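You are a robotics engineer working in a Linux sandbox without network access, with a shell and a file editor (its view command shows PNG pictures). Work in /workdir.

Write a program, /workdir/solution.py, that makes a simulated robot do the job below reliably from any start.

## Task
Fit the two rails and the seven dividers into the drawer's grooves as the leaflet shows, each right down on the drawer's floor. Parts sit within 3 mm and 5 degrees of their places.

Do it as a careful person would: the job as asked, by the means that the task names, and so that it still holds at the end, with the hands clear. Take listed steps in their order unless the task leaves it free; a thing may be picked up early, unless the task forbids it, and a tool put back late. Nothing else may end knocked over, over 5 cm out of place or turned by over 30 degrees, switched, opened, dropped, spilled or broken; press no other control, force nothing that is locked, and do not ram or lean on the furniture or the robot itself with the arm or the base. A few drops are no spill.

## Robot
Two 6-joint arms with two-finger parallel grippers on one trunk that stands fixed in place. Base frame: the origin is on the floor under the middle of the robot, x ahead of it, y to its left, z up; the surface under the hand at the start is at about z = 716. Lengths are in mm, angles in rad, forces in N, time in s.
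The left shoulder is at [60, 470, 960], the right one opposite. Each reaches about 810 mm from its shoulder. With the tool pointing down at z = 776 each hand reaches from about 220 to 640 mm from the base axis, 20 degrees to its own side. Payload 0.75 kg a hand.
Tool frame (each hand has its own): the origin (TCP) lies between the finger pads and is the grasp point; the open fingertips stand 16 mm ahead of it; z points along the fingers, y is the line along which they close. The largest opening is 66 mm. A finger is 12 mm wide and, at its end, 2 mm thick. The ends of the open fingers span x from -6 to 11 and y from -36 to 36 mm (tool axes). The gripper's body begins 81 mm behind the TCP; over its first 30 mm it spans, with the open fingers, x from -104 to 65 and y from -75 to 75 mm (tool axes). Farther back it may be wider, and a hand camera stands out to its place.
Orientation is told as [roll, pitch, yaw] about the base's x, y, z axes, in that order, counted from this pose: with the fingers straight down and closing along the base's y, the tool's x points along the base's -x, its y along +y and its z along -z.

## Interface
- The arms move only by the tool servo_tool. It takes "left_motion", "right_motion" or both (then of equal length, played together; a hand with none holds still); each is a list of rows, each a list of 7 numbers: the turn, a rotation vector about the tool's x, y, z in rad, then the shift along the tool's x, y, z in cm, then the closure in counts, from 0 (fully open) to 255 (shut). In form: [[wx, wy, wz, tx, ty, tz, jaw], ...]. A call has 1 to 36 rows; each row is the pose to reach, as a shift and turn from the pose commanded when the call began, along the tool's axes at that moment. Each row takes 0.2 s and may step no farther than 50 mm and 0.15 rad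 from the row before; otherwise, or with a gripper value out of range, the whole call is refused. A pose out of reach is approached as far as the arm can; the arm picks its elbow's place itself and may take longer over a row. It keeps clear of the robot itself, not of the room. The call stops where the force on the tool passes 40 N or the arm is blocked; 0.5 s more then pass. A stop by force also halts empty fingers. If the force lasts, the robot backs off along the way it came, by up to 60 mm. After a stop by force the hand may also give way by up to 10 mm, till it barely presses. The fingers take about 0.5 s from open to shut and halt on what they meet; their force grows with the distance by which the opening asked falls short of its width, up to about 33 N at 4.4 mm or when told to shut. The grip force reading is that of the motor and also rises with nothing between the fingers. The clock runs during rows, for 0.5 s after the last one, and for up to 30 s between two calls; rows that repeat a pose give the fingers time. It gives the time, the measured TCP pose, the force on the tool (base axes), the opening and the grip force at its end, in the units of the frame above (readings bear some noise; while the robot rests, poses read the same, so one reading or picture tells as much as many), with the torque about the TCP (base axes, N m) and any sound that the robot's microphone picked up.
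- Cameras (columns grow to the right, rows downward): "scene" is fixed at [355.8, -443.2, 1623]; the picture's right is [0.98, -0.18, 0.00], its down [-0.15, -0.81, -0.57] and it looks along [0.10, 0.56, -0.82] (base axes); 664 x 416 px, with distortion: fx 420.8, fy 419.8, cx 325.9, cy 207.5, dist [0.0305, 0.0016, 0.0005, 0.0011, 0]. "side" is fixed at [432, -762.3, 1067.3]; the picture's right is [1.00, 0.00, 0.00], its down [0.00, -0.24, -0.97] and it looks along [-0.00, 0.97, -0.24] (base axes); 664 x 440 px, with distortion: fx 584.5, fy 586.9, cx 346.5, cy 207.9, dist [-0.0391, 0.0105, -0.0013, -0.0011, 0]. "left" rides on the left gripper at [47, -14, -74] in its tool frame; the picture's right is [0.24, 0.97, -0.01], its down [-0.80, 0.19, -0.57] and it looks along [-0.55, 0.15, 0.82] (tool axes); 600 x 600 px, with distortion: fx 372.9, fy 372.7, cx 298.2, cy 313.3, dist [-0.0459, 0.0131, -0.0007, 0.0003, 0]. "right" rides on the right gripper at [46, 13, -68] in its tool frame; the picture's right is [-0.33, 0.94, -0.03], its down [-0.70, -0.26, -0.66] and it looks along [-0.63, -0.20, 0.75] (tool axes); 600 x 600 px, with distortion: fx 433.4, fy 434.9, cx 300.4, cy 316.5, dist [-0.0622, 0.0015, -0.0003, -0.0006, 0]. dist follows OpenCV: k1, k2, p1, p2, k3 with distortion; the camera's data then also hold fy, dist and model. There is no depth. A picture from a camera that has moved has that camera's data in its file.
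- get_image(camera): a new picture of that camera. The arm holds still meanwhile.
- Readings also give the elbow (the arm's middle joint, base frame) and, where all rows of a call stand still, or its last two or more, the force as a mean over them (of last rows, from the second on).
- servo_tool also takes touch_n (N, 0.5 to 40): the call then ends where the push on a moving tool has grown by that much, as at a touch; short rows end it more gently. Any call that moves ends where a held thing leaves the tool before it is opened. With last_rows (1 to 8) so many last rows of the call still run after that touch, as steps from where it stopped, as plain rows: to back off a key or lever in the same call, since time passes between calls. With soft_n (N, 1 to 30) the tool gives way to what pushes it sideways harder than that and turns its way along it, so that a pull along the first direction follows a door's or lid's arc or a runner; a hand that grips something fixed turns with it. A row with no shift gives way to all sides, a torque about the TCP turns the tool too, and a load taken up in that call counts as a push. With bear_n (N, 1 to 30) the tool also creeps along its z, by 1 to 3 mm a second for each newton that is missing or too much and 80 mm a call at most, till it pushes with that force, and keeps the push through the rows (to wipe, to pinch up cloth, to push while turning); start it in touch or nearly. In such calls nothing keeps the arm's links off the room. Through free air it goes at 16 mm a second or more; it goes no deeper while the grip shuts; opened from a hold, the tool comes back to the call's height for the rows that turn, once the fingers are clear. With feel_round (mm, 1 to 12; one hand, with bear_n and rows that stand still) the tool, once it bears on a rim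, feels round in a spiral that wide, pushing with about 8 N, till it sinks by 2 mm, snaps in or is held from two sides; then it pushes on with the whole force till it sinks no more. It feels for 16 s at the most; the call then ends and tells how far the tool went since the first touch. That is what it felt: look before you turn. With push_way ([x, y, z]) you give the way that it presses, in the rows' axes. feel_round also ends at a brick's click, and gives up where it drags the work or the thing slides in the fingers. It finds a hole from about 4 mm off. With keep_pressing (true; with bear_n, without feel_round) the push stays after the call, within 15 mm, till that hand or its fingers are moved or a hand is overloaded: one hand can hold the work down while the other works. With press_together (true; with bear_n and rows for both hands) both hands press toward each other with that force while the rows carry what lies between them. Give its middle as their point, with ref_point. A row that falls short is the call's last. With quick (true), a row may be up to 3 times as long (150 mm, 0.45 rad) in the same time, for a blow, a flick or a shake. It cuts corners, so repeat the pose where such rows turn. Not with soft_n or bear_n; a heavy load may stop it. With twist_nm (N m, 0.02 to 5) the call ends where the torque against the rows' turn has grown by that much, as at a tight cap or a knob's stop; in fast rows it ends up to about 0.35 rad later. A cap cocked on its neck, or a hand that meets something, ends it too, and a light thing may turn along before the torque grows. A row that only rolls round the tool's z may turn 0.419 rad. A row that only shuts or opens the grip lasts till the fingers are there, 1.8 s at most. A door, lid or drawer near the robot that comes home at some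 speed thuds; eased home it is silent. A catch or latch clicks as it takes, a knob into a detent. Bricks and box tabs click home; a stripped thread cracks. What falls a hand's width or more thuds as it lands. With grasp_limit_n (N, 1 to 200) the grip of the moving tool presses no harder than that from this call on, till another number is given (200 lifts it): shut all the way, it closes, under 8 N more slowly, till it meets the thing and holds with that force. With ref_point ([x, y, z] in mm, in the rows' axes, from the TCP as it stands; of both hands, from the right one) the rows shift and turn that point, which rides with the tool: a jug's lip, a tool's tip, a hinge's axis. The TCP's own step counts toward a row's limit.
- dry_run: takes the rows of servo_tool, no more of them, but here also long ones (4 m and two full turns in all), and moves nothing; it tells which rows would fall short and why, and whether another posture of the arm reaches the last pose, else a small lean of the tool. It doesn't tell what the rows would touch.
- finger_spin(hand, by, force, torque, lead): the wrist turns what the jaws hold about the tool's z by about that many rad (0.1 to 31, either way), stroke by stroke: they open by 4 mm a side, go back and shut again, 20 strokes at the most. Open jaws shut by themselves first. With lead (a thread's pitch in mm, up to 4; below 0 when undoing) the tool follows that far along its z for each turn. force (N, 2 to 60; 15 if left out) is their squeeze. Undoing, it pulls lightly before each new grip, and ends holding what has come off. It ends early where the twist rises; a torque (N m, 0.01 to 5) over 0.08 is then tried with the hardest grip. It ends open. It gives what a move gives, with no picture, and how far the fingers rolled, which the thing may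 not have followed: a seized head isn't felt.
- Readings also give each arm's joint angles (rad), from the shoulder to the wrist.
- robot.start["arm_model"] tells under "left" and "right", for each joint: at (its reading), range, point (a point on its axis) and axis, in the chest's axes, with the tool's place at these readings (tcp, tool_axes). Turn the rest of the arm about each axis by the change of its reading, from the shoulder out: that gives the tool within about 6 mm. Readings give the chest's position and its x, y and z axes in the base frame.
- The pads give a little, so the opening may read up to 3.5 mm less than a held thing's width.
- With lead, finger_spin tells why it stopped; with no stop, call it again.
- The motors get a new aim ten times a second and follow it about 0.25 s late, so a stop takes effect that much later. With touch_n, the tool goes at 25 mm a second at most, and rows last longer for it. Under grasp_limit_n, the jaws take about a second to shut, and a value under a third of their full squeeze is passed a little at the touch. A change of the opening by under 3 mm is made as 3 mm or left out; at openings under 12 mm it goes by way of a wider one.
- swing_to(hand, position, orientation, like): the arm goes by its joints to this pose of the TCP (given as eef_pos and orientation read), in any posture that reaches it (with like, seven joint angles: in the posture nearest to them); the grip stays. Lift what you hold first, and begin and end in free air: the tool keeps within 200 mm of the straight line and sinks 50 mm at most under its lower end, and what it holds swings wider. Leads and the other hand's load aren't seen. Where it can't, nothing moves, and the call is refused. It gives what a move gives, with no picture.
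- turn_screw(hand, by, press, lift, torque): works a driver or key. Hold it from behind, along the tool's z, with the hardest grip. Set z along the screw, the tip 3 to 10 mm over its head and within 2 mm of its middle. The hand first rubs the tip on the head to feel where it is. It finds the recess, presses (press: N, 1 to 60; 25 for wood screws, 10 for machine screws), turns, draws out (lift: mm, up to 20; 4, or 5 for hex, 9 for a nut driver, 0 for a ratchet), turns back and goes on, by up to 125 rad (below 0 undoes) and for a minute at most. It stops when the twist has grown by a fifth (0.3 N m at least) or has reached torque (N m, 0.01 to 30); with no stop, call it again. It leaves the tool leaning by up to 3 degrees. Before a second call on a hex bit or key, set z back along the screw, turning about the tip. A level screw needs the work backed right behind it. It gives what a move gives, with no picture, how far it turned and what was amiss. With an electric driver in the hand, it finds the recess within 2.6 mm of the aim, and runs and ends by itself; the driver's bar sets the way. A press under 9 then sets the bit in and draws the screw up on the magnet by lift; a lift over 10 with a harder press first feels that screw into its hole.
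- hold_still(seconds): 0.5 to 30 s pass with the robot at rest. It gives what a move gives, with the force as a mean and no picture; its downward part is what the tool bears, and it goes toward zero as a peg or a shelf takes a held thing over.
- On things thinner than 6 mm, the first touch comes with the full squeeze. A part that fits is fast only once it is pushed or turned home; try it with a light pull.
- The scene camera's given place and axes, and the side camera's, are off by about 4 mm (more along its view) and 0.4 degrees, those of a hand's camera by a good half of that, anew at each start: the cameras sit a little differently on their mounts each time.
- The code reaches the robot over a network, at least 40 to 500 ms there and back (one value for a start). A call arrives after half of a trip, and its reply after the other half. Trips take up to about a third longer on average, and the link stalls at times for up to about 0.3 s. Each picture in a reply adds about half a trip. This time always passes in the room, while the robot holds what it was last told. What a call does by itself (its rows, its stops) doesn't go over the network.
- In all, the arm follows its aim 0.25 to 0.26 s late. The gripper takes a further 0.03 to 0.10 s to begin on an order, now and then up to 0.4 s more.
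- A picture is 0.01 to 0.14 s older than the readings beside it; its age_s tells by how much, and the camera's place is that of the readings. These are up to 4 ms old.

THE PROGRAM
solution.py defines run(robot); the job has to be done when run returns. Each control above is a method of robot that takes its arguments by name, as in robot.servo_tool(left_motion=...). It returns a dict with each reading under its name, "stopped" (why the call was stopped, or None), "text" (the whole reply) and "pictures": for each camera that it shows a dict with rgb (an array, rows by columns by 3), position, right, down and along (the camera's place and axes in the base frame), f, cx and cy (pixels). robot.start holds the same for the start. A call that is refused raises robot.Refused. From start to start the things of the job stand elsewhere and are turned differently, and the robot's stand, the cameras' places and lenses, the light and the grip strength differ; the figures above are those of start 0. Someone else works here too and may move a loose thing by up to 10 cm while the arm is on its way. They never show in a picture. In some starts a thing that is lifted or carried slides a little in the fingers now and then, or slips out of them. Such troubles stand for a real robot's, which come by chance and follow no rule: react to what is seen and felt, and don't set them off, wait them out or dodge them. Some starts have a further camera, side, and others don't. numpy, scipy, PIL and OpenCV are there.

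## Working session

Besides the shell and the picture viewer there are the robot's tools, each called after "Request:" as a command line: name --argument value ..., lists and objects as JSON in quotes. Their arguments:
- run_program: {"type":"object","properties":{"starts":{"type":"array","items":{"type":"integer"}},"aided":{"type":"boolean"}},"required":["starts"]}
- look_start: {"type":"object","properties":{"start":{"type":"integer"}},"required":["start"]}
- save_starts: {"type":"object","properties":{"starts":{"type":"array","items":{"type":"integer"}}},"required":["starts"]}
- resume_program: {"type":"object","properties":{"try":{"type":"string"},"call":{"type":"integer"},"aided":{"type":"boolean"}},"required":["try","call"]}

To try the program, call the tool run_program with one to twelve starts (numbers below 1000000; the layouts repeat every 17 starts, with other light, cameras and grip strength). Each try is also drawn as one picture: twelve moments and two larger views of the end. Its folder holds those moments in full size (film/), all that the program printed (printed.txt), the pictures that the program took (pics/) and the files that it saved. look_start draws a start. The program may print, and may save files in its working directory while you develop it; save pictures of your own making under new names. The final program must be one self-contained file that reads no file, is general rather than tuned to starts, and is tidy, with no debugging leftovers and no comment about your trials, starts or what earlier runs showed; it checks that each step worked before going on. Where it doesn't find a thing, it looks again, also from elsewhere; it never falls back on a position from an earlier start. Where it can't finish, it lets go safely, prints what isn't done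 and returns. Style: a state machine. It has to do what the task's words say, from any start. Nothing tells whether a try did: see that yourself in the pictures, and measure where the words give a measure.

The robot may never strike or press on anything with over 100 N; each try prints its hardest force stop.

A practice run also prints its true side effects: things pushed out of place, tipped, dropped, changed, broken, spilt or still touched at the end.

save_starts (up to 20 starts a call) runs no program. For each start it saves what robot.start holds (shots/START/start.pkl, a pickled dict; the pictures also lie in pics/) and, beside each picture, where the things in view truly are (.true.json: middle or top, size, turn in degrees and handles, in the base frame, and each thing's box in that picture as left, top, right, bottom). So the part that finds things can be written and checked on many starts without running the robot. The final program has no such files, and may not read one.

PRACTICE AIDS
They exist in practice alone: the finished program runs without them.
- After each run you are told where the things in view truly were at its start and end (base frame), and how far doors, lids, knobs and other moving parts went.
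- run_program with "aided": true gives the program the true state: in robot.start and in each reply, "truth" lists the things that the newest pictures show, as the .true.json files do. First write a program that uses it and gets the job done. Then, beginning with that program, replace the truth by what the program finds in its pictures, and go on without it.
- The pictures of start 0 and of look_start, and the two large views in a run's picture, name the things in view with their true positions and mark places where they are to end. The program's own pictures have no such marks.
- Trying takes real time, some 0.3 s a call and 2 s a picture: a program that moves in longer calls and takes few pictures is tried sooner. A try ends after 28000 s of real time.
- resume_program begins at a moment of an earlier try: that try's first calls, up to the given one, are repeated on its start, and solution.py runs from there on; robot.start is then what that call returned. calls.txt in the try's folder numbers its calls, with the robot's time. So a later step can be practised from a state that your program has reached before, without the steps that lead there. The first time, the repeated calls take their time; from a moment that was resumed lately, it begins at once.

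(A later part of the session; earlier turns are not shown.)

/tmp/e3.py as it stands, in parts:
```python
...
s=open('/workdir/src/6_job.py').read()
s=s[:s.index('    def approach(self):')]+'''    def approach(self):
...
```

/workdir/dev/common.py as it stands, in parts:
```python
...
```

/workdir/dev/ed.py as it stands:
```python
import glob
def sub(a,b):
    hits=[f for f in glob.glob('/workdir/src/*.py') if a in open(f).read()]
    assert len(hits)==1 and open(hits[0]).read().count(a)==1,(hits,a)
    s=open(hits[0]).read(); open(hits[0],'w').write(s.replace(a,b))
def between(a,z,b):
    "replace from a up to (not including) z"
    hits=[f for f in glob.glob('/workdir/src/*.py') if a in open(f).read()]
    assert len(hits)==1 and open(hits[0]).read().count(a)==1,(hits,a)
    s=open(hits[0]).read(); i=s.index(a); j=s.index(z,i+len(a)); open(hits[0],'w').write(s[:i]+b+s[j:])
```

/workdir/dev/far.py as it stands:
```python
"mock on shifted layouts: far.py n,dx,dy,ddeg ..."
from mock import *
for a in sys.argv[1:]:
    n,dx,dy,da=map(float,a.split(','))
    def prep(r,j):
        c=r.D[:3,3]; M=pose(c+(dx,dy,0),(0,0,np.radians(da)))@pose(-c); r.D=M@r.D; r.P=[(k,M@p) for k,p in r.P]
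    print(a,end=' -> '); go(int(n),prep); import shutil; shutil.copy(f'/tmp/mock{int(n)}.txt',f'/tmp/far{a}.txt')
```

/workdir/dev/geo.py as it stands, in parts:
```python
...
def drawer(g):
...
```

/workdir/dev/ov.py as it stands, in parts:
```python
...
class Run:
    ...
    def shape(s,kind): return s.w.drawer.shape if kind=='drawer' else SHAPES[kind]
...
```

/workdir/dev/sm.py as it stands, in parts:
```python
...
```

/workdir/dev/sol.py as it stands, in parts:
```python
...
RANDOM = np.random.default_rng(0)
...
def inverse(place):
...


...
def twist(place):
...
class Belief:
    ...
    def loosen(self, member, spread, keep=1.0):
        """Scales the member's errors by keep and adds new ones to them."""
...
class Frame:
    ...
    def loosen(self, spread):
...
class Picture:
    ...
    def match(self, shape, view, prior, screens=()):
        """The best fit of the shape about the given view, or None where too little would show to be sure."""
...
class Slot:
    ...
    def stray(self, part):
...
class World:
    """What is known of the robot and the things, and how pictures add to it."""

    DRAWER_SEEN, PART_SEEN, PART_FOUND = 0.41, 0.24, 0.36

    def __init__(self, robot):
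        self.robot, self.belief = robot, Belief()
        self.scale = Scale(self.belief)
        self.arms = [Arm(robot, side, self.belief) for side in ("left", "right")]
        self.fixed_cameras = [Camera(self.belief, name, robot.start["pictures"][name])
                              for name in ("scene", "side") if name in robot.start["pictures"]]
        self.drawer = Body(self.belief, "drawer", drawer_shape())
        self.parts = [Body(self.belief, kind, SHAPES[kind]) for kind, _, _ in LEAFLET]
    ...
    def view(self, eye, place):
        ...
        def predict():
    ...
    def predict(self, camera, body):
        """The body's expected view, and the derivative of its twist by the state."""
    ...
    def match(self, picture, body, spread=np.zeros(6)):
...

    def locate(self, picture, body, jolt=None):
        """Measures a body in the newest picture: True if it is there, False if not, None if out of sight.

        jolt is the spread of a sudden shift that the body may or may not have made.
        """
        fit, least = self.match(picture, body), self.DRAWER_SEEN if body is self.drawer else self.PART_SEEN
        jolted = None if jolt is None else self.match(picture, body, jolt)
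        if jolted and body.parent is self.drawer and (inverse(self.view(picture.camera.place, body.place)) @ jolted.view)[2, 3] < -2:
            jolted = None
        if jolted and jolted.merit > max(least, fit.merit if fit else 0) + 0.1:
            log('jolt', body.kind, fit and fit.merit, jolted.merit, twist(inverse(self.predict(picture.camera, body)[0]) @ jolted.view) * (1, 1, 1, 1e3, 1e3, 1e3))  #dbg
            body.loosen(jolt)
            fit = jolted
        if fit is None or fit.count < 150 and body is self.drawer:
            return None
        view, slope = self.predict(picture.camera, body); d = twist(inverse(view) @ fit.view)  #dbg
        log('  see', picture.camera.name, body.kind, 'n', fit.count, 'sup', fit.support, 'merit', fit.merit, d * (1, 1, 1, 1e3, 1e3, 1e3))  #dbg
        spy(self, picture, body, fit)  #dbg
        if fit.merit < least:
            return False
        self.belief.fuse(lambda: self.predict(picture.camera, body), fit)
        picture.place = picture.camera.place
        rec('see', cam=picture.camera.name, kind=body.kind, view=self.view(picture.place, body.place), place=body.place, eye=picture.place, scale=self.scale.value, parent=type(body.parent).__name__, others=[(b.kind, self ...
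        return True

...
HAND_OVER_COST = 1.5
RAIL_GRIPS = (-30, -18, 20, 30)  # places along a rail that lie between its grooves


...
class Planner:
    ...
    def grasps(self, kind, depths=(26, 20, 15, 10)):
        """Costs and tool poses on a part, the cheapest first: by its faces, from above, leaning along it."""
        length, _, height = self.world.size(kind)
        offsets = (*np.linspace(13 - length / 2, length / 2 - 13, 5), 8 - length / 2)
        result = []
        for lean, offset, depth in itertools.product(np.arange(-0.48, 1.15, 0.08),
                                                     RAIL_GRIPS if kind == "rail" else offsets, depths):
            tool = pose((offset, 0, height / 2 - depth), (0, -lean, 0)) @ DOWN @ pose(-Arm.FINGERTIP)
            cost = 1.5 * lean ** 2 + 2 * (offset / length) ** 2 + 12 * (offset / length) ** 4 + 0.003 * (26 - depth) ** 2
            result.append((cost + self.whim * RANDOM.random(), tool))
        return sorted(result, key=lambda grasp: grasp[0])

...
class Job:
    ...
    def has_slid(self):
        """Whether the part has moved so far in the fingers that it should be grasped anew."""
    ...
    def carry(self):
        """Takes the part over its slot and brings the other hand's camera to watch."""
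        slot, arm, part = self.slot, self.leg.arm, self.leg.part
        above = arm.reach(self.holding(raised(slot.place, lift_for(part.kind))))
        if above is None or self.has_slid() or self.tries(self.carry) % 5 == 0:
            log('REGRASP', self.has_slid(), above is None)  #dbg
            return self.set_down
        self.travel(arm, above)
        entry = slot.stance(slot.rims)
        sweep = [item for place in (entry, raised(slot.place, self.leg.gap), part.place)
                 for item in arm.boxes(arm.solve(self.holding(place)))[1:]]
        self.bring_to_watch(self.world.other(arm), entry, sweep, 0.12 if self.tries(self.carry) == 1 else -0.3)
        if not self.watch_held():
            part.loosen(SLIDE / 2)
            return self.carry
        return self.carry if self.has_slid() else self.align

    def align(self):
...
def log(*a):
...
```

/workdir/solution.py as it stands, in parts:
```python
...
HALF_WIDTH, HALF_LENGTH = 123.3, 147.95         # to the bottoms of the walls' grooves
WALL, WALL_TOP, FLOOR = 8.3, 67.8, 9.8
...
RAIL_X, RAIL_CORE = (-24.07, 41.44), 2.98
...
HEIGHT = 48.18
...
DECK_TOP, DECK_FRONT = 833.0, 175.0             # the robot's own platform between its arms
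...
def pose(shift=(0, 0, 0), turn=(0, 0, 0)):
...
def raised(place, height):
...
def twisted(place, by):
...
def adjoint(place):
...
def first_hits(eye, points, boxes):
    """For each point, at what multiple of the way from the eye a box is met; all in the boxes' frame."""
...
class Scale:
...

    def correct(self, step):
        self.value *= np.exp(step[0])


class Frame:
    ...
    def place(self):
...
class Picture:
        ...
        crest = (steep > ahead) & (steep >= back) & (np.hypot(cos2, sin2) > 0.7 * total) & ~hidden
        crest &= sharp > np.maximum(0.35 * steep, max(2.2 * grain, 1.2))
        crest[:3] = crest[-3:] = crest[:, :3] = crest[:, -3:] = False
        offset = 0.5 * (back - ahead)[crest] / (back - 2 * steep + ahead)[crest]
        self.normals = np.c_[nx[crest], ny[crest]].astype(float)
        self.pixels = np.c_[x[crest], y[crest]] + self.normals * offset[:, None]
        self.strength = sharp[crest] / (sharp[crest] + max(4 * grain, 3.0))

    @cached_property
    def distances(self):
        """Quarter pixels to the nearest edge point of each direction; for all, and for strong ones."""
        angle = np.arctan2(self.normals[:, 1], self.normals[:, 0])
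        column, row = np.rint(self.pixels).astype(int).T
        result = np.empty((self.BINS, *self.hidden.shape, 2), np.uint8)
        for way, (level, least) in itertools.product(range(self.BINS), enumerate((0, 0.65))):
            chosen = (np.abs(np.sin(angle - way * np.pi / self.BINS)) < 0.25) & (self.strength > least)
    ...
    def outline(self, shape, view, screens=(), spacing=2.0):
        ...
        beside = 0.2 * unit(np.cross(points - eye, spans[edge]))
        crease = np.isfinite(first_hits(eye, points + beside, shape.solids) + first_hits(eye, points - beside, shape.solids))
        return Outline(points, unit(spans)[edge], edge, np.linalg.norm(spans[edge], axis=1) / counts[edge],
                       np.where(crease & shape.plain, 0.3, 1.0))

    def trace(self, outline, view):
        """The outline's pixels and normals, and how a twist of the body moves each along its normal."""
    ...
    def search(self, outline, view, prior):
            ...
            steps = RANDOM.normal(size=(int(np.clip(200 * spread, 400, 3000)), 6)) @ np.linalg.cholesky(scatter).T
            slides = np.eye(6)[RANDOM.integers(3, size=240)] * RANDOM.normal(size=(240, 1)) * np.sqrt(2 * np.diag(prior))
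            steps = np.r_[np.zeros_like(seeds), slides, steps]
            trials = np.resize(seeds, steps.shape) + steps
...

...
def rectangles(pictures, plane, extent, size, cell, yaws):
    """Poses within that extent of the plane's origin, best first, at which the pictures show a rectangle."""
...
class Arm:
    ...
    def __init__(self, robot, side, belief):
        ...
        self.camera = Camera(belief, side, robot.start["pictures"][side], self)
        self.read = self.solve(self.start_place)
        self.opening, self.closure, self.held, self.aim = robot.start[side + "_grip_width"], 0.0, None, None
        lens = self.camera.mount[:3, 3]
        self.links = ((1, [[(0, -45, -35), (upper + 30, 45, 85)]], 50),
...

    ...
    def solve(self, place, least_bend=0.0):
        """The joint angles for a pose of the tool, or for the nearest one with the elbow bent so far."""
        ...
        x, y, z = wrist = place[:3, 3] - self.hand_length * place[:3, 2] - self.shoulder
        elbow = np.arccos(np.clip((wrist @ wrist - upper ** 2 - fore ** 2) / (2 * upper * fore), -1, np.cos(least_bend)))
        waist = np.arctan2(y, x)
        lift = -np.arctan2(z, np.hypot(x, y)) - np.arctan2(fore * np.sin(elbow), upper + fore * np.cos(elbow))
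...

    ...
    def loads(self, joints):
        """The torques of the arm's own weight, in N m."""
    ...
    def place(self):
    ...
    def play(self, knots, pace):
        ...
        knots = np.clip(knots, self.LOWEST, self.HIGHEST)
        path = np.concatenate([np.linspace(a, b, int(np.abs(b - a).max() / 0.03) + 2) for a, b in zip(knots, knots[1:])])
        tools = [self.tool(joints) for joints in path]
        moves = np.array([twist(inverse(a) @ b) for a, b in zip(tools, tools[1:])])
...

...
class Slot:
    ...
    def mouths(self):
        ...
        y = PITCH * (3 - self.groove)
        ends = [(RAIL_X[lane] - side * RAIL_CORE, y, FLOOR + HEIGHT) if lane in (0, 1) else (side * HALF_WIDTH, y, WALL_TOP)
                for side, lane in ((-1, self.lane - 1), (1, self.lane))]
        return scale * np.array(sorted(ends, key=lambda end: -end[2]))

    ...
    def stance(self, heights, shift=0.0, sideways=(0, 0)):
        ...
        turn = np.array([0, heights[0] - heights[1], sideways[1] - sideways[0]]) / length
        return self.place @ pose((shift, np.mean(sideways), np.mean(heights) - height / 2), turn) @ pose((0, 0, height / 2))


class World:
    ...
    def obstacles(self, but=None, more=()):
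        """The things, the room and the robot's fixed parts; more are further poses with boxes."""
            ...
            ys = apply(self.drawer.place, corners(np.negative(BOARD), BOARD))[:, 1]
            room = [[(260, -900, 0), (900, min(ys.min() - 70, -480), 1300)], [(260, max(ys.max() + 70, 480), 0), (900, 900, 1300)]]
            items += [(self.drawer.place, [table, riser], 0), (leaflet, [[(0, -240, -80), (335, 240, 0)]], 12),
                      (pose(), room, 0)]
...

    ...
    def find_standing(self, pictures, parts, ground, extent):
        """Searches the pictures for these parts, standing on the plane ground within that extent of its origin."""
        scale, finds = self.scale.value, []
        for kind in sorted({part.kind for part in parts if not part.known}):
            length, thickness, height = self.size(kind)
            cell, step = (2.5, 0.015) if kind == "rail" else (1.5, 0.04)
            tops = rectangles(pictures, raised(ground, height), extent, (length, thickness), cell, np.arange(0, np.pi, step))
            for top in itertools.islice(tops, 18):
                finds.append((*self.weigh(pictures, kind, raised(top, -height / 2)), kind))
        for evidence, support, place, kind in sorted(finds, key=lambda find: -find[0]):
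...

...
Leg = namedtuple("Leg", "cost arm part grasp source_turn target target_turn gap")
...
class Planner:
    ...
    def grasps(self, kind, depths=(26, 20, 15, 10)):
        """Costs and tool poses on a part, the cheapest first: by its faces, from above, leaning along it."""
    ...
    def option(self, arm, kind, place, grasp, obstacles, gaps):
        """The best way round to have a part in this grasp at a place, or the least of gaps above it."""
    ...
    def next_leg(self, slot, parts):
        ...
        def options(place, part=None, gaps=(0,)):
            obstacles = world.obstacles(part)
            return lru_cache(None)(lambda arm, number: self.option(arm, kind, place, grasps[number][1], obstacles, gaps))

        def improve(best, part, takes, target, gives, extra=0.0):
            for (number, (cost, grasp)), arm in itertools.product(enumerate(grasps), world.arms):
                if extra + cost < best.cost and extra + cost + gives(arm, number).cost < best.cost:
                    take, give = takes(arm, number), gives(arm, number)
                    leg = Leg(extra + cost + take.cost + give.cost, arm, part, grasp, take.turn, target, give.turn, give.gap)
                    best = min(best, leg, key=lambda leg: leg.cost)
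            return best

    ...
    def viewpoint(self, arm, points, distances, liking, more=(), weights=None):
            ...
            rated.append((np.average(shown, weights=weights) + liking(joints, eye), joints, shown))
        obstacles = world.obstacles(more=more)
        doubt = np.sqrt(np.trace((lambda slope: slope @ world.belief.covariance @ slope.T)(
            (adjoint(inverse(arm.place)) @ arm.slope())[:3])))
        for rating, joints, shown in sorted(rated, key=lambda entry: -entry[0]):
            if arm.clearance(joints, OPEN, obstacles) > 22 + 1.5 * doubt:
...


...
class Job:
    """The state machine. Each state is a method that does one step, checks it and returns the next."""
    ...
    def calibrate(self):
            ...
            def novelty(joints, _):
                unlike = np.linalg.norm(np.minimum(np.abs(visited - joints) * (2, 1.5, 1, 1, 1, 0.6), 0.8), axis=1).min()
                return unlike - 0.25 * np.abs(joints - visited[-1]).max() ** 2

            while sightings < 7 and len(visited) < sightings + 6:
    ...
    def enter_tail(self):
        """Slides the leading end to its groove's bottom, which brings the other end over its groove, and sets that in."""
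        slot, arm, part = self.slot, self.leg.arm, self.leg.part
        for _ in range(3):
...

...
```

```bash
cd /workdir && ./py - <<'E'
from ed import *
sub('''RAIL_GRIPS = (-30, -18, 20, 30)  # places along a rail that lie between its grooves
''','''RAIL_GRIPS = (-78, -66, -30, -18, 20, 30)       # places along a rail that lie between its grooves
''')
sub('''            cost = 1.5 * lean ** 2 + 2 * (offset / length) ** 2 + 12 * (offset / length) ** 4 + 0.003 * (26 - depth) ** 2
            result.append((cost + self.whim * RANDOM.random(), tool))
''','''            imbalance = 2 * (offset / length) ** 2 + 12 * (offset / length) ** 4 + (offset / 72) ** 4
            cost = 1.5 * lean ** 2 + imbalance + 0.003 * (26 - depth) ** 2
            result.append((cost + self.whim * RANDOM.random(), tool))
''')
between('''    def locate(self, picture, body, jolt=None):''','''        if fit is None or fit.count < 150''','''    def locate(self, picture, body, jolt=None):
        """Measures a body in the newest picture: True if it is there, False if not, None if out of sight.

        jolt is the spread of a sudden shift that the body may or may not have made.
        """
        fit, least = self.match(picture, body), self.DRAWER_SEEN if body is self.drawer else self.PART_SEEN
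        if body is self.drawer and fit and fit.merit < least:
            jolt = self.SHOVE
        jolted = None if jolt is None else self.match(picture, body, jolt)
        if jolted and jolted.merit > max(least, fit.merit if fit else 0) + 0.1:
            rise = (inverse(self.view(picture.camera.place, body.place)) @ jolted.view)[2, 3]
            if body.parent is not self.drawer or rise > -2:
                log('jolt', body.kind, fit and fit.merit, jolted.merit, twist(inverse(self.predict(picture.camera, body)[0]) @ jolted.view) * (1, 1, 1, 1e3, 1e3, 1e3))  #dbg
                body.loosen(jolt)
                fit = jolted
''')
sub('''    DRAWER_SEEN, PART_SEEN, PART_FOUND = 0.41, 0.24, 0.36
''','''    DRAWER_SEEN, PART_SEEN, PART_FOUND = 0.41, 0.24, 0.36       # least merits of a fit
    SHOVE = np.array([40, 40, 0, 0, 0, 0.08])                   # how far someone may shift the drawer
''')
sub('''        return self.carry if self.has_slid() else self.align
''','''        return self.carry if self.has_slid() or slot.stray(part) > 20 else self.align
''')
E
./build; (./py dev/far.py 14,0,0,0 14,0,60,14 14,0,30,8 > /tmp/m0.txt 2>&1 & ./py dev/far.py 10,0,0,0 14,-10,150,27 14,0,-70,5 > /tmp/m1.txt 2>&1; wait); cat /tmp/m0.txt /tmp/m1.txt | cut -c1-250
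```

```text
1794 solution.py
14,0,0,0 -> 14: All parts are fitted.
   800 s cpu 40 r2l2.50D r2r0.92 r1l1.89D r1r0.29 l2r1.72D l2l0.19 l5r0.02 s1r2.39D s1l0.88 s3r2.78s24 s5r0.10 m2r6.30D m2l4.77s36 m4r3.43s28
14,0,60,14 -> 14: All parts are fitted.
   820 s cpu 42 r2l6.26s40 r1l0.97 l2r1.58D l2l0.05 l5r0.05 s1r1.84D s1l0.22 s3r3.65D s3l1.95s8 s5r0.62 m2r3.81D m2l2.30s24 m4r5.73D m4r4.20s24
14,0,30,8 -> 14: All parts are fitted.
   819 s cpu 44 r2l4.40D r2r2.87s16 r1l2.03D r1r0.50 l2r1.64D l2l0.11 l5r0.02 s1r1.99D s1l0.46 s3r3.01s24 s5r0.30 m2r4.77D m2l3.25s24 m4r4.49D m4r2.96s24
10,0,0,0 -> 10: All parts are fitted.
   803 s cpu 39 r2l1.97D r2r0.43 r1l1.74D r1r0.17 l2r1.60D l2l0.09 l5r0.03 s1r2.07D s1l0.56 s3r1.53 s5r0.03 m2r4.49D m2l2.96s24 m4r1.27
14,-10,150,27 -> 14: All parts are fitted.
   801 s cpu 60 r2l0.45 r1l0.08 l2r1.54D l2l0.01 l5r0.38 s1r2.34D s1l0.02 s3r2.62D s3l0.31 s5r2.70s16 m2r1.83D m2l0.32 m4r5.39D m4l3.88s28
14,0,-70,5 -> 14: All parts are fitted.
   768 s cpu 32 r2l2.07D r2r0.49 r1l1.74D r1r0.11 l2r0.14 l5r0.02 s1r4.06D s1l2.55s24 s3r0.47 s5r0.03 m2r5.28D m2r3.75s28 m4r0.60
```

```bash
cd /workdir && ./py - <<'E'
from ed import *
sub('''        crease = np.isfinite(first_hits(eye, points + beside, shape.solids) + first_hits(eye, points - beside, shape.solids))
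''','''        crease = np.isfinite(sum(first_hits(eye, points + side * beside, shape.solids) for side in (-1, 1)))
''')
sub('''            slides = np.eye(6)[RANDOM.integers(3, size=240)] * RANDOM.normal(size=(240, 1)) * np.sqrt(2 * np.diag(prior))
''','''            slides = np.eye(6)[RANDOM.integers(3, size=240)] * RANDOM.normal(0, np.sqrt(2 * np.diag(prior)), (240, 6))
''')
sub('''        elbow = np.arccos(np.clip((wrist @ wrist - upper ** 2 - fore ** 2) / (2 * upper * fore), -1, np.cos(least_bend)))
''','''        stretch = (wrist @ wrist - upper ** 2 - fore ** 2) / (2 * upper * fore)
        elbow = np.arccos(np.clip(stretch, -1, np.cos(least_bend)))
''')
sub('''        path = np.concatenate([np.linspace(a, b, int(np.abs(b - a).max() / 0.03) + 2) for a, b in zip(knots, knots[1:])])
''','''        path = np.vstack([np.linspace(a, b, int(np.abs(b - a).max() / 0.03) + 2) for a, b in zip(knots, knots[1:])])
''')
sub('''        ends = [(RAIL_X[lane] - side * RAIL_CORE, y, FLOOR + HEIGHT) if lane in (0, 1) else (side * HALF_WIDTH, y, WALL_TOP)
                for side, lane in ((-1, self.lane - 1), (1, self.lane))]
''','''        ends = [(RAIL_X[rail] - side * RAIL_CORE, y, FLOOR + HEIGHT) if rail in (0, 1)
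                else (side * HALF_WIDTH, y, WALL_TOP) for side, rail in ((-1, self.lane - 1), (1, self.lane))]
''')
sub('''        return self.place @ pose((shift, np.mean(sideways), np.mean(heights) - height / 2), turn) @ pose((0, 0, height / 2))
''','''        sole = pose((shift, np.mean(sideways), np.mean(heights) - height / 2), turn)
        return self.place @ sole @ pose((0, 0, height / 2))
''')
sub('''            room = [[(260, -900, 0), (900, min(ys.min() - 70, -480), 1300)], [(260, max(ys.max() + 70, 480), 0), (900, 900, 1300)]]
''','''            right, left = min(ys.min() - 70, -480), max(ys.max() + 70, 480)
            room = [[(260, -900, 0), (900, right, 1300)], [(260, left, 0), (900, 900, 1300)]]
''')
sub('''            cell, step = (2.5, 0.015) if kind == "rail" else (1.5, 0.04)
            tops = rectangles(pictures, raised(ground, height), extent, (length, thickness), cell, np.arange(0, np.pi, step))
''','''            cell, step = (2.5, 0.015) if kind == "rail" else (1.5, 0.04)
            yaws = np.arange(0, np.pi, step)
            tops = rectangles(pictures, raised(ground, height), extent, (length, thickness), cell, yaws)
''')
sub('''        scale, finds = self.scale.value, []
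''','''        finds = []
''')
sub('''                    leg = Leg(extra + cost + take.cost + give.cost, arm, part, grasp, take.turn, target, give.turn, give.gap)
                    best = min(best, leg, key=lambda leg: leg.cost)
''','''                    total = extra + cost + take.cost + give.cost
                    if total < best.cost:
                        best = Leg(total, arm, part, grasp, take.turn, target, give.turn, give.gap)
''')
sub('''            return lru_cache(None)(lambda arm, number: self.option(arm, kind, place, grasps[number][1], obstacles, gaps))
''','''            return lru_cache(None)(lambda arm, index: self.option(arm, kind, place, grasps[index][1], obstacles, gaps))
''')
sub('''            for (number, (cost, grasp)), arm in itertools.product(enumerate(grasps), world.arms):
                if extra + cost < best.cost and extra + cost + gives(arm, number).cost < best.cost:
                    take, give = takes(arm, number), gives(arm, number)
''','''            for (index, (cost, grasp)), arm in itertools.product(enumerate(grasps), world.arms):
                if extra + cost < best.cost and extra + cost + gives(arm, index).cost < best.cost:
                    take, give = takes(arm, index), gives(arm, index)
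''')
sub('''        obstacles = world.obstacles(more=more)
        doubt = np.sqrt(np.trace((lambda slope: slope @ world.belief.covariance @ slope.T)(
            (adjoint(inverse(arm.place)) @ arm.slope())[:3])))
''','''        obstacles, doubt = world.obstacles(more=more), arm.doubt()
''')
sub('''    def correct(self, step):
        self.errors += step.reshape(3, 6)
''','''    def doubt(self):
        """How far the tool is likely to be from where it is thought to be."""
        slope = (adjoint(inverse(self.place)) @ self.slope())[:3]
        return np.sqrt(np.trace(slope @ self.belief.covariance @ slope.T))

    def correct(self, step):
        self.errors += step.reshape(3, 6)
''')
sub('''                unlike = np.linalg.norm(np.minimum(np.abs(visited - joints) * (2, 1.5, 1, 1, 1, 0.6), 0.8), axis=1).min()
                return unlike - 0.25 * np.abs(joints - visited[-1]).max() ** 2
''','''                unlike = np.minimum(np.abs(visited - joints) * (2, 1.5, 1, 1, 1, 0.6), 0.8)
                return np.linalg.norm(unlike, axis=1).min() - 0.25 * np.abs(joints - visited[-1]).max() ** 2
''')
sub('''        """Slides the leading end to its groove's bottom, which brings the other end over its groove, and sets that in."""
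''','''        """Slides the leading end to its groove's bottom, which lines up the other end, and sets that in."""
''')
sub('''    @cached_property
    def read_loads(self):
        return self.loads(self.read)

''','')
sub('''        self.read = self.solve(self.start_place)
''','''        self.read = self.solve(self.start_place)
        self.read_loads = self.loads(self.read)
''')
E
awk 'length > 120 && !/#dbg/ {print FILENAME": "FNR": "length}' src/*.py
cat > dev/faults2.py <<'E'


# ---- development: wide rail grips only, falsified drawer and part places
RAIL_GRIPS = (-78, -66)
_N = Counter(); _plan, _carry, _approach = Job.plan, Job.carry, Job.approach
def shove(w, by):
    log('INJECT shove', by); w.drawer.local = twisted(w.drawer.local, np.array(by))
def plan(self):
    done = sum(s.checked for s in self.world.slots)
    if done == 5: return self.finish
    if done == 4 and not _N['a']: _N['a'] = 1; shove(self.world, (-50, 70, 0, 0, 0, 0.06))
    return _plan(self)
def carry(self):
    if self.slot.kind == 'long' and not _N['b']: _N['b'] = 1; shove(self.world, (30, -45, 0, 0, 0, -0.03))
    return _carry(self)
def approach(self):
    part = self.leg.part; key = 'deck' if part.place[2, 3] > DECK_TOP else 'board'; _N[key] += 1
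    if _N[key] == (1 if key == 'deck' else 2):
        log('INJECT move', key); part.local = part.local @ pose((-25, 38, 0), (0, 0, 0.2))
    return _approach(self)
Job.plan, Job.carry, Job.approach = plan, carry, approach
E
./build && ./py dev/mock.py 5 && cat dev/faults2.py >> solution.py && ./py -m py_compile solution.py && echo ok
```

```text
src/4_world.py: 201: 128
1799 solution.py
5: All parts are fitted.
   755 s cpu 38 r2l2.10D r2r0.58 r1l0.12 l2r1.61D l2l0.01 l5r0.02 s1r1.54D s1l0.03 s3r1.36 s5r0.05 m2r2.09D m2l0.56 m4r2.51
ok
```

Request:
run_program --starts '[3,5,8,10,14,16]' --aided true

```text
start 3: the program ran to its end; ended at 786 s after 342 calls; force stops 1, the hardest at 40 N; side effects: none; picture: runs/016_start3/film.png
truly, at the start (base frame, mm): grooved rail middle [539.0, 223.0, 759.0], turned -180.0 degrees; grooved rail middle [591.0, 294.0, 759.0], turned -1.0 degrees; long divider middle [359.0, -238.0, 759.0], turned 76.0 degrees; long divider middle [346.0, -306.0, 759.0], turned 75.0 degrees; short divider middle [503.0, -273.0, 759.0], turned 76.0 degrees; short divider middle [491.0, -325.0, 759.0], turned 76.0 degrees; short divider middle [478.0, -376.0, 759.0], turned 76.0 degrees; medium divider middle [334.0, -341.0, 759.0], turned 76.0 degrees; medium divider middle [321.0, -392.0, 759.0], turned 76.0 degrees; cutlery drawer middle [499.0, -7.0, 783.0], turned -104.0 degrees; drawer job board middle [493.0, -29.0, 734.0], turned -104.0 degrees; drawer leaflet middle [757.0, -93.0, 924.0], turned -104.0 degrees
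truly, at the end (base frame, mm): grooved rail middle [471.0, -24.0, 769.0], turned 76.0 degrees; grooved rail middle [534.0, -39.0, 769.0], turned -104.0 degrees; long divider middle [433.0, 36.0, 769.0], turned 76.0 degrees; long divider middle [399.0, -104.0, 769.0], turned 76.0 degrees; short divider middle [525.0, 62.0, 769.0], turned -103.0 degrees; short divider middle [491.0, -325.0, 759.0], turned 76.0 degrees; short divider middle [479.0, -376.0, 759.0], turned 76.0 degrees; medium divider middle [334.0, -341.0, 759.0], turned 76.0 degrees; medium divider middle [322.0, -392.0, 759.0], turned 76.0 degrees; work light switch middle [42.0, -626.0, 1068.0], turned to 25.0 degrees (shut -25.0, open 25.0)
truly, parts that move: work light switch turns from -25 (shut) to 25 (open) degrees: 25 at the start, 25 to 25 on the way, 25 at the end
the right arm was stopped: stopped in row 8 (right hand): the force on the tool passed its limit at 40 N (the readings are from after the stop); the commanded pose is now the measured one
Not done: short divider in groove 3, short divider in groove 5, medium divider in groove 2, medium divider in groove 4

start 5: the program ran to its end; ended at 869 s after 387 calls; force stops 0; side effects: none; picture: runs/016_start5/film.png
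truly, at the start (base frame, mm): grooved rail middle [499.0, 299.0, 759.0], turned -19.0 degrees; grooved rail middle [517.0, 362.0, 759.0], turned 176.0 degrees; long divider middle [398.0, -246.0, 759.0], turned 76.0 degrees; long divider middle [388.0, -278.0, 759.0], turned 86.0 degrees; short divider middle [545.0, -234.0, 759.0], turned 86.0 degrees; short divider middle [542.0, -289.0, 759.0], turned 86.0 degrees; short divider middle [534.0, -364.0, 759.0], turned 74.0 degrees; medium divider middle [384.0, -333.0, 759.0], turned 86.0 degrees; medium divider middle [366.0, -405.0, 759.0], turned 85.0 degrees; cutlery drawer middle [494.0, 37.0, 784.0], turned -94.0 degrees; drawer job board middle [493.0, 14.0, 733.0], turned -94.0 degrees; work light switch middle [148.0, -650.0, 1066.0], turned to 25.0 degrees (shut -25.0, open 25.0); drawer leaflet middle [764.0, -5.0, 922.0], turned -94.0 degrees
truly, at the end (base frame, mm): grooved rail middle [468.0, 15.0, 769.0], turned -94.0 degrees; grooved rail middle [536.0, 10.0, 769.0], turned 86.0 degrees; long divider middle [419.0, 69.0, 769.0], turned 86.0 degrees; long divider middle [408.0, -80.0, 769.0], turned 86.0 degrees; short divider middle [545.0, -234.0, 759.0], turned 86.0 degrees; short divider middle [510.0, 111.0, 769.0], turned -94.0 degrees; short divider middle [534.0, -364.0, 759.0], turned 74.0 degrees; medium divider middle [384.0, -333.0, 759.0], turned 86.0 degrees; medium divider middle [366.0, -405.0, 759.0], turned 85.0 degrees; work light switch middle [148.0, -650.0, 1066.0], turned to 25.0 degrees (shut -25.0, open 25.0); cutlery drawer middle [495.0, 37.0, 784.0], turned -94.0 degrees; work light middle [164.0, -636.0, 888.0], turned -48.0 degrees
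truly, parts that move: work light switch turns from -25 (shut) to 25 (open) degrees: 25 at the start, 25 to 25 on the way, 25 at the end; work light battery release button slides from 0 (shut) to 3 (open) mm: -0 at the start, -0 to -0 on the way, -0 at the end
Not done: short divider in groove 3, short divider in groove 5, medium divider in groove 2, medium divider in groove 4

start 8: the program ran to its end; ended at 1029 s after 438 calls; force stops 0; side effects: none; picture: runs/016_start8/film.png
truly, at the start (base frame, mm): grooved rail middle [347.0, 306.0, 759.0], turned -169.0 degrees; grooved rail middle [344.0, 381.0, 759.0], turned -150.0 degrees; long divider middle [363.0, -200.0, 759.0], turned 101.0 degrees; long divider middle [369.0, -229.0, 759.0], turned 88.0 degrees; short divider middle [509.0, -172.0, 759.0], turned 101.0 degrees; short divider middle [513.0, -245.0, 759.0], turned 102.0 degrees; short divider middle [538.0, -292.0, 759.0], turned 109.0 degrees; medium divider middle [383.0, -304.0, 759.0], turned 101.0 degrees; medium divider middle [398.0, -371.0, 759.0], turned 99.0 degrees; cutlery drawer middle [394.0, 68.0, 783.0], turned -79.0 degrees; drawer job board middle [398.0, 46.0, 734.0], turned -79.0 degrees; drawer leaflet middle [665.0, 99.0, 923.0], turned -79.0 degrees; drawer leaflet riser middle [666.0, 99.0, 755.0], turned -79.0 degrees
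truly, at the end (base frame, mm): grooved rail middle [375.0, 42.0, 768.0], turned -79.0 degrees; grooved rail middle [439.0, 54.0, 768.0], turned -79.0 degrees; long divider middle [343.0, -62.0, 768.0], turned 101.0 degrees; long divider middle [315.0, 79.0, 768.0], turned -79.0 degrees; short divider middle [509.0, -172.0, 759.0], turned 101.0 degrees; short divider middle [389.0, 142.0, 768.0], turned -79.0 degrees; short divider middle [538.0, -292.0, 759.0], turned 109.0 degrees; medium divider middle [384.0, -304.0, 759.0], turned 101.0 degrees; medium divider middle [398.0, -371.0, 759.0], turned 99.0 degrees; cutlery drawer middle [394.0, 69.0, 783.0], turned -79.0 degrees; drawer job board middle [398.0, 46.0, 734.0], turned -79.0 degrees; work light middle [249.0, -667.0, 889.0], turned -33.0 degrees
the rail part slipped out of the left hand
Not done: short divider in groove 3, short divider in groove 5, medium divider in groove 2, medium divider in groove 4

start 10: the program ran to its end; ended at 926 s after 399 calls; force stops 0; side effects: none; picture: runs/016_start10/film.png
truly, at the start (base frame, mm): grooved rail middle [611.0, 228.0, 763.0], turned -1.0 degrees; grooved rail middle [620.0, 303.0, 763.0], turned 166.0 degrees; long divider middle [398.0, -254.0, 763.0], turned 76.0 degrees; long divider middle [386.0, -307.0, 763.0], turned 76.0 degrees; short divider middle [549.0, -290.0, 763.0], turned 76.0 degrees; short divider middle [546.0, -322.0, 763.0], turned 76.0 degrees; short divider middle [539.0, -376.0, 763.0], turned 62.0 degrees; medium divider middle [373.0, -361.0, 763.0], turned 76.0 degrees; medium divider middle [360.0, -414.0, 763.0], turned 76.0 degrees; cutlery drawer middle [543.0, -14.0, 788.0],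 turned -104.0 degrees; drawer job board middle [538.0, -36.0, 737.0], turned -104.0 degrees
truly, at the end (base frame, mm): grooved rail middle [514.0, -31.0, 773.0], turned -104.0 degrees; grooved rail middle [580.0, -47.0, 773.0], turned 77.0 degrees; long divider middle [475.0, 30.0, 773.0], turned -104.0 degrees; long divider middle [440.0, -115.0, 773.0], turned 76.0 degrees; short divider middle [549.0, -290.0, 763.0], turned 76.0 degrees; short divider middle [546.0, -322.0, 763.0], turned 76.0 degrees; short divider middle [571.0, 58.0, 773.0], turned -103.0 degrees; medium divider middle [373.0, -361.0, 763.0], turned 76.0 degrees; medium divider middle [360.0, -414.0, 763.0], turned 76.0 degrees
truly, parts that move: work light switch turns from -25 (shut) to 25 (open) degrees: 25 at the start, 25 to 25 on the way, 25 at the end
Not done: short divider in groove 3, short divider in groove 5, medium divider in groove 2, medium divider in groove 4

start 14: the program ran to its end; ended at 917 s after 406 calls; force stops 0; side effects: none; picture: runs/016_start14/film.png
truly, at the start (base frame, mm): grooved rail middle [633.0, 227.0, 756.0], turned 167.0 degrees; grooved rail middle [650.0, 299.0, 756.0], turned 167.0 degrees; long divider middle [413.0, -268.0, 756.0], turned 82.0 degrees; long divider middle [419.0, -306.0, 756.0], turned 77.0 degrees; short divider middle [581.0, -289.0, 756.0], turned 77.0 degrees; short divider middle [567.0, -319.0, 756.0], turned 77.0 degrees; short divider middle [577.0, -375.0, 756.0], turned 87.0 degrees; medium divider middle [412.0, -342.0, 756.0], turned 71.0 degrees; medium divider middle [379.0, -390.0, 756.0], turned 81.0 degrees; cutlery drawer middle [575.0, -15.0, 780.0], turned -103.0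 degrees; drawer job board middle [570.0, -37.0, 730.0], turned -103.0 degrees; work light switch middle [121.0, -636.0, 1063.0], turned to 25.0 degrees (shut -25.0, open 25.0); work light middle [139.0, -625.0, 885.0], turned -57.0 degrees
truly, at the end (base frame, mm): grooved rail middle [547.0, -32.0, 765.0], turned 77.0 degrees; grooved rail middle [612.0, -47.0, 765.0], turned 77.0 degrees; long divider middle [507.0, 29.0, 765.0], turned -104.0 degrees; long divider middle [473.0, -115.0, 765.0], turned -104.0 degrees; short divider middle [581.0, -289.0, 756.0], turned 77.0 degrees; short divider middle [568.0, -318.0, 756.0], turned 77.0 degrees; short divider middle [603.0, 56.0, 765.0], turned -103.0 degrees; medium divider middle [412.0, -342.0, 756.0], turned 71.0 degrees; medium divider middle [380.0, -390.0, 756.0], turned 81.0 degrees; work light switch middle [121.0, -636.0, 1063.0], turned to 25.0 degrees (shut -25.0, open 25.0); work light middle [139.0, -625.0, 885.0], turned -57.0 degrees
truly, parts that move: work light switch turns from -25 (shut) to 25 (open) degrees: 25 at the start, 25 to 25 on the way, 25 at the end; work light battery release button slides from 0 (shut) to 3 (open) mm: -0 at the start, -0 to -0 on the way, -0 at the end
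Not done: short divider in groove 3, short divider in groove 5, medium divider in groove 2, medium divider in groove 4

start 16: the program ran to its end; ended at 1143 s after 472 calls; force stops 4, the hardest at 58 N; side effects: none; picture: runs/016_start16/film.png
truly, at the start (base frame, mm): grooved rail middle [519.0, 179.0, 768.0], turned 159.0 degrees; grooved rail middle [516.0, 261.0, 768.0], turned 172.0 degrees; long divider middle [337.0, -287.0, 768.0], turned 83.0 degrees; long divider middle [339.0, -337.0, 768.0], turned 85.0 degrees; short divider middle [484.0, -307.0, 768.0], turned 80.0 degrees; short divider middle [493.0, -380.0, 768.0], turned 82.0 degrees; short divider middle [494.0, -418.0, 768.0], turned 78.0 degrees; medium divider middle [335.0, -411.0, 768.0], turned 82.0 degrees; medium divider middle [312.0, -484.0, 768.0], turned 91.0 degrees; cutlery drawer middle [470.0, -56.0, 792.0], turned -98.0 degrees; drawer job board middle [467.0, -79.0, 742.0], turned -98.0 degrees
truly, at the end (base frame, mm): grooved rail middle [510.0, -86.0, 778.0], turned 82.0 degrees; grooved rail middle [444.0, -77.0, 778.0], turned 82.0 degrees; long divider middle [399.0, -21.0, 778.0], turned 81.0 degrees; long divider middle [378.0, -166.0, 778.0], turned 82.0 degrees; short divider middle [489.0, -280.0, 747.0], turned -71.0 degrees; short divider middle [493.0, -380.0, 768.0], turned 82.0 degrees; short divider middle [491.0, 15.0, 778.0], turned -98.0 degrees; medium divider middle [335.0, -412.0, 768.0], turned 82.0 degrees; medium divider middle [312.0, -484.0, 768.0], turned 91.0 degrees; drawer job board middle [467.0, -79.0, 742.0], turned -98.0 degrees; cutlery drawer middle [471.0, -57.0, 792.0], turned -98.0 degrees
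the rail part slipped out of the left hand
the right arm was stopped: stopped in row 5 (right hand): the force on the tool passed its limit at 58 N (the readings are from after the stop); the commanded pose is now the measured one
the right arm was stopped: stopped in row 5 (right hand): the force on the tool passed its limit at 52 N (the readings are from after the stop); the commanded pose is now the measured one
the right arm was stopped: stopped in row 4 (right hand): the force on the tool passed its limit at 57 N (the readings are from after the stop); the commanded pose is now the measured one
the right arm was stopped: stopped in row 4 (right hand): the force on the tool passed its limit at 52 N (the readings are from after the stop); the commanded pose is now the measured one
Not done: short divider in groove 3, short divider in groove 5, medium divider in groove 2, medium divider in groove 4
```

```bash
cd /workdir && ./py dev/sm.py 16 | head -6 | cut -c1-420; for s in 3 5 8 10 14 16; do echo == $s; grep -h "INJECT shove\|jolt drawer" runs/016_start$s/log.txt | sed 's/  */ /g' | cut -c1-120; done; grep -B3 -A6 "slipped" runs/016_start8/log.txt runs/016_start16/log.txt -h | grep -v "  see" | sed 's/  */ /g' | cut -c1-150
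```

```text
016_start10 [399 926s] real 1411.79 cpu 154.62 | 65:INJECT move deck; 68:UNSEEN at approach; 117:INJECT move board; 119:UNSEEN at approach; 220:INJECT shove (30, -45, 0, 0, 0, -0.03); 220:REGRASP False True; 255:MISSED long 1; 256:LEADOUT long; 328:INJECT shove (-50, 70, 0, 0, 0, 0.06); 330:UNSEEN at approach
016_start14 [406 917s] real 1496.93 cpu 158.42 | 65:INJECT move deck; 68:UNSEEN at approach; 116:INJECT move board; 118:UNSEEN at approach; 185:ROCK rail 1; 188:ROCK rail 1; 191:ROCK rail 1; 238:INJECT shove (30, -45, 0, 0, 0, -0.03); 238:REGRASP False True; 330:INJECT shove (-50, 70, 0, 0, 0, 0.06); 332:UNSEEN at approach
016_start16 [472 1143s] real 1825.88 cpu 171.12 | 63:INJECT move deck; 66:UNSEEN at approach; 112:INJECT move board; 114:UNSEEN at approach; 130:TEXT servo_tool stopped in row 6 (left hand):; 130:TROUBLE the rail part slipped out of the left ha; 191:INJECT shove (30, -45, 0, 0, 0, -0.03); 217:MISSED long 1; 218:LEADOUT long; 219:REGRASP True False; 259:MISSED long 1; 260:LEADOUT long; 331:INJECT shove (-50, 70, 0, 0,
016_start3 [342 786s] real 1230.77 cpu 133.80 | 64:INJECT move deck; 67:UNSEEN at approach; 112:INJECT move board; 114:UNSEEN at approach; 179:INJECT shove (30, -45, 0, 0, 0, -0.03); 254:INJECT shove (-50, 70, 0, 0, 0, 0.06); 262:TEXT servo_tool stopped in row 8 (right hand); 262:TROUBLE the right arm was stopped: stopped in ro; 269:UNSEEN at approach
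016_start5 [387 869s] real 1429.30 cpu 158.72 | 64:LEADOUT rail; 65:REGRASP False True; 77:INJECT move deck; 80:UNSEEN at approach; 134:INJECT move board; 136:UNSEEN at approach; 168:LEADOUT rail; 201:SEAT(5.2,-5.9,True); 225:INJECT shove (30, -45, 0, 0, 0, -0.03); 298:INJECT shove (-50, 70, 0, 0, 0, 0.06); 300:UNSEEN at approach; 364:ROCK short 1; 367:ROCK short 2; 370:ROCK short 2; 373:ROCK short 2; 376:ROCK short 
016_start8 [438 1029s] real 1728.09 cpu 194.10 | 83:INJECT move board; 85:UNSEEN at approach; 102:TEXT servo_tool stopped in row 6 (left hand):; 102:TROUBLE the rail part slipped out of the left ha; 158:INJECT shove (30, -45, 0, 0, 0, -0.03); 182:MISSED long 1; 192:MISSED long 1; 202:MISSED long 1; 223:MISSED long 1; 233:MISSED long 1; 234:LEADOUT long; 247:LEADOUT long; 263:MISSED long 0; 264:REGRASP False False; 27
== 3
[179 442s] INJECT shove (30, -45, 0, 0, 0, -0.03)
[183 460s] jolt drawer 0.04 0.57 [-31.97 44.75 -0.24 -0.09 2.25 28.21]
[254 588s] INJECT shove (-50, 70, 0, 0, 0, 0.06)
[271 624s] jolt drawer 0.03 0.59 [ 45.52 -73.16 -0.3 -0.22 2.8 -57.49]
== 5
[225 534s] INJECT shove (30, -45, 0, 0, 0, -0.03)
[230 549s] jolt drawer 0.12 0.57 [-29.42 42.62 0.08 -4.18 -1. 31.32]
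[298 662s] INJECT shove (-50, 70, 0, 0, 0, 0.06)
[305 683s] jolt drawer 0.02 0.54 [ 43.8 -71.81 -0.3 0.17 1.43 -60.02]
== 8
[158 380s] INJECT shove (30, -45, 0, 0, 0, -0.03)
[241 585s] jolt drawer 0.23 0.57 [-30.4 44.96 -0.23 0.38 0.8 29.33]
[365 850s] INJECT shove (-50, 70, 0, 0, 0, 0.06)
[369 866s] jolt drawer 0.06 0.62 [ 45.91 -73.97 -0.1 -0.13 2.27 -59.23]
== 10
[220 540s] INJECT shove (30, -45, 0, 0, 0, -0.03)
[260 628s] jolt drawer 0.07 0.60 [-30.1 43.04 0.08 -0.11 -1.42 31.32]
[328 759s] INJECT shove (-50, 70, 0, 0, 0, 0.06)
[338 786s] jolt drawer 0.03 0.60 [ 44.33 -68.52 1.98 3.1 -0.88 -62.08]
== 14
[238 570s] INJECT shove (30, -45, 0, 0, 0, -0.03)
[261 619s] jolt drawer 0.02 0.53 [-30.6 44.14 -0.43 -1.46 -0.86 31.41]
[330 741s] INJECT shove (-50, 70, 0, 0, 0, 0.06)
[334 756s] jolt drawer 0.04 0.61 [ 43.62 -72.63 -0.15 0.7 1.86 -63.16]
== 16
[191 489s] INJECT shove (30, -45, 0, 0, 0, -0.03)
[199 518s] jolt drawer 0.17 0.51 [-18.87 38.04 -0.79 0.8 1.14 32.77]
[331 802s] INJECT shove (-50, 70, 0, 0, 0, 0.06)
[394 937s] jolt drawer 0.05 0.59 [ 43.76 -75.11 0.47 2.51 3.86 -64.55]
[100 249s] grasp miss [ 0.44 0.96 -0.08 -1.67 0. -2.33]
[101 251s] width 10.80
[102 253s] TEXT servo_tool stopped in row 6 (left hand): the held thing left the tool; the commanded pose is now the measured one ['stopped in row 6 (
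[102 253s] TROUBLE the rail part slipped out of the left hand
[102 253s] STATE note_drop rail 1
[106 259s] STATE plan rail 1
[106 259s] LEG rail 1 left 0.92 grasp [-66. 0. -2.02 0. -0. 0. ] from [343.73 304.12 758.6 ] to slot gap 0
[106 259s] STATE approach rail 1
[109 267s] STATE pick rail 1
--
[128 339s] grasp miss [ 0.3 -0.45 0.11 -0.69 -4.82 1.81]
[129 341s] width 10.90
[130 343s] TEXT servo_tool stopped in row 6 (left hand): the held thing left the tool; the commanded pose is now the measured one ['stopped in row 6 (
[130 343s] TROUBLE the rail part slipped out of the left hand
[130 343s] STATE note_drop rail 1
[134 350s] STATE plan rail 1
[134 350s] LEG rail 1 left 2.27 grasp [-66. 0. 9.39 0. -0.32 0. ] from [515.68 261.36 770.61] to slot gap 8
[134 350s] STATE approach rail 1
[136 353s] STATE pick rail 1
```

```bash
cd /workdir && ./lg 16 16 330 425 | grep -v "miss \[" | cut -c1-170 | head -70; echo; ./lg 16 5 190 215 | cut -c1-170; ./lg 16 5 358 387 | cut -c1-170
```

```text
[331 802s] SEATED long divider in groove 5 [-0.23 0.17 0.19 -0.23 0.29 0.34] True
[331 802s] STATE plan long divider in groove 5
[331 802s] INJECT shove (-50, 70, 0, 0, 0, 0.06)
[331 802s] LEG short divider in groove 1 right 1.53 grasp [ 0. 0. -1.57 0. -0. 0. ] from [ 460.71 -228.27 769.67] to [ 70. 0. 857.43] gap 0
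[331 802s] STATE approach short divider in groove 1
[333 810s] STATE pick short divider in groove 1
[339 823s] TEXT servo_tool stopped in row 5 (right hand): the force on the tool passed its limit at 58 N (the readings are from after the stop); the commanded pose is now
[339 823s] TROUBLE the right arm was stopped: stopped in row 5 (right hand): the force on the tool passed its limit at 58 N (the readings are from after the stop); the co
[339 823s] STATE back_off short divider in groove 1
[343 828s] STATE plan short divider in groove 1
[343 828s] LEG short divider in groove 1 right 1.53 grasp [ 0. 0. -1.57 0. -0. 0. ] from [ 459.3 -229.97 769.62] to [ 70. 0. 857.43] gap 0
[343 828s] STATE approach short divider in groove 1
[345 834s] STATE pick short divider in groove 1
[351 847s] TEXT servo_tool stopped in row 5 (right hand): the force on the tool passed its limit at 52 N (the readings are from after the stop); the commanded pose is now
[351 847s] TROUBLE the right arm was stopped: stopped in row 5 (right hand): the force on the tool passed its limit at 52 N (the readings are from after the stop); the co
[351 847s] STATE back_off short divider in groove 1
[355 852s] STATE plan short divider in groove 1
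[355 852s] LEG short divider in groove 1 right 1.57 grasp [ 0. 0. -1.57 0. -0.08 0. ] from [ 460.02 -230.39 769.64] to [ 70. 0. 857.43] gap 0
[355 852s] STATE approach short divider in groove 1
[357 858s] STATE pick short divider in groove 1
[363 870s] TEXT servo_tool stopped in row 4 (right hand): the force on the tool passed its limit at 57 N (the readings are from after the stop); the commanded pose is now
[363 870s] TROUBLE the right arm was stopped: stopped in row 4 (right hand): the force on the tool passed its limit at 57 N (the readings are from after the stop); the co
[363 870s] STATE back_off short divider in groove 1
[367 876s] STATE plan short divider in groove 1
[367 876s] LEG short divider in groove 1 right 1.56 grasp [ 0. 0. -1.57 0. -0.08 0. ] from [ 461.25 -230.8 769.86] to [ 70. 0. 857.43] gap 0
[367 876s] STATE approach short divider in groove 1
[369 882s] STATE pick short divider in groove 1
[375 894s] TEXT servo_tool stopped in row 4 (right hand): the force on the tool passed its limit at 52 N (the readings are from after the stop); the commanded pose is now
[375 894s] TROUBLE the right arm was stopped: stopped in row 4 (right hand): the force on the tool passed its limit at 52 N (the readings are from after the stop); the co
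[375 894s] STATE back_off short divider in groove 1
[379 900s] STATE plan short divider in groove 1
[379 900s] LEG short divider in groove 1 right 1.78 grasp [ 8.43 0. -1.57 0. 0.08 0. ] from [ 477.23 -339.26 769.69] to [ 70. 0. 857.43] gap 0
[379 900s] STATE approach short divider in groove 1
[381 906s] STATE pick short divider in groove 1
[388 922s] width 0.00
[388 922s] EMPTY
[392 930s] STATE survey short divider in groove 1
[394 937s] jolt drawer 0.05 0.59 [ 43.76 -75.11 0.47 2.51 3.86 -64.55]
[402 963s] STATE plan short divider in groove 1
[402 963s] LEG short divider in groove 1 right 2.07 grasp [ 0. 0. -1.56 0. 0.24 0. ] from [ 495.78 -421.78 769.76] to [ 70. -130. 857.44] gap 0
[402 963s] STATE approach short divider in groove 1
[404 974s] STATE pick short divider in groove 1
[409 985s] width 5.10
[410 988s] STATE set_down short divider in groove 1
[412 996s] in hand [ 1.09 0.24 -0.21 -3.48 4.61 -2.73]
[416 1006s] set down [ 0.53 0.59 4.79 1.51 -0.36 1.76]
[421 1014s] STATE plan short divider in groove 1
[421 1014s] LEG short divider in groove 1 left 0.53 grasp [-8.44 0. 4.44 0. 0.4 0. ] from [ 70.25 -130.75 859.04] to slot gap 0
[421 1014s] STATE approach short divider in groove 1
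[425 1030s] STATE pick short divider in groove 1

[192 446s] feet [-0.83 0.29 33.76 -0.83 0.1 33.35] over rims [-26.02 -26.43] in hand [ 0.35 0.44 -2.68 -2.23 -39.8 -4.64] True
[195 451s] feet [-0.28 -1.11 -0.2 -0.28 -0.36 0.05] over rims [-59.99 -59.73] in hand [ 0.49 0.45 -2.82 -6.11 -43.71 -5.78] True
[199 461s] STATE check rail 1
[201 461s] jolt rail 0.52 0.62 [-0.34 0.6 -0.64 0.17 36.01 0.33]
[201 461s] SEATED rail 1 [-1.38 -0.3 5.17 -1.58 -0.25 -5.89] True
[201 461s] STATE check rail 1
[207 482s] SEATED rail 1 [-0.45 -1.14 0.78 -0.45 -0.91 0.7 ] True
[207 482s] STATE plan rail 1
[207 482s] STATE survey long divider in groove 2
[358 802s] feet [-0.06 -0.46 45.3 -0.19 -0.09 49.19] over rims [-4.46 -0.56] in hand [-0.57 -0.09 -1.03 0.59 4.23 4.46] True
[361 808s] feet [ 0.36 0.04 43.23 0.25 -0.05 46.93] over rims [-6.52 -2.82] in hand [-0.61 -0.11 -0.92 0.31 5.37 5.05] True
[361 808s] IN short 1 1.50
[361 808s] STATE lower short divider in groove 1
[364 812s] feet [ 0.85 -1.32 47.77 0.84 -1.3 48.88] over rims [-1.98 -0.87] in hand [-0.45 -0.14 -0.66 4.47 -0.67 6.65] True
[364 812s] ROCK short 1
[367 820s] feet [ 0.88 -1.69 48.6 0.88 -1.38 48.78] over rims [-1.15 -0.98] in hand [-0.66 -0.16 -0.29 8.48 8.77 9.56] True
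[367 820s] ROCK short 2
[370 827s] feet [ 1.09 -0.49 35.66 1.09 -0.59 36.25] over rims [-14.1 -13.51] in hand [-0.76 -0.11 -0.12 7.54 8.29 6.8 ] True
[370 827s] ROCK short 2
[373 834s] feet [ 1.04 -0.59 22.84 1.04 -0.72 23.11] over rims [-26.91 -26.65] in hand [-0.66 -0.11 -0.12 7.39 5.25 3.62] True
[373 834s] ROCK short 2
[376 841s] feet [ 0.99 -0.18 9.71 0.99 -0.39 10.24] over rims [-40.04 -39.51] in hand [-0.74 -0.11 -0.22 7.19 2.28 1.55] True
[376 841s] ROCK short 2
[379 848s] feet [ 1.06 -0.45 0.03 1.06 -0.43 0.71] over rims [-49.72 -49.05] in hand [-0.94 -0.12 -0. 6.9 -3.76 1.5 ] True
[383 857s] STATE check short divider in groove 1
[385 857s] SEATED short divider in groove 1 [ 0.1 0.51 -0.02 0.1 -0.21 0.2 ] True
[385 857s] STATE plan short divider in groove 1
[385 857s] STATE finish short divider in groove 1
[387 869s] STATE report short divider in groove 1
[387 869s] real 1429.30 cpu 158.72
```

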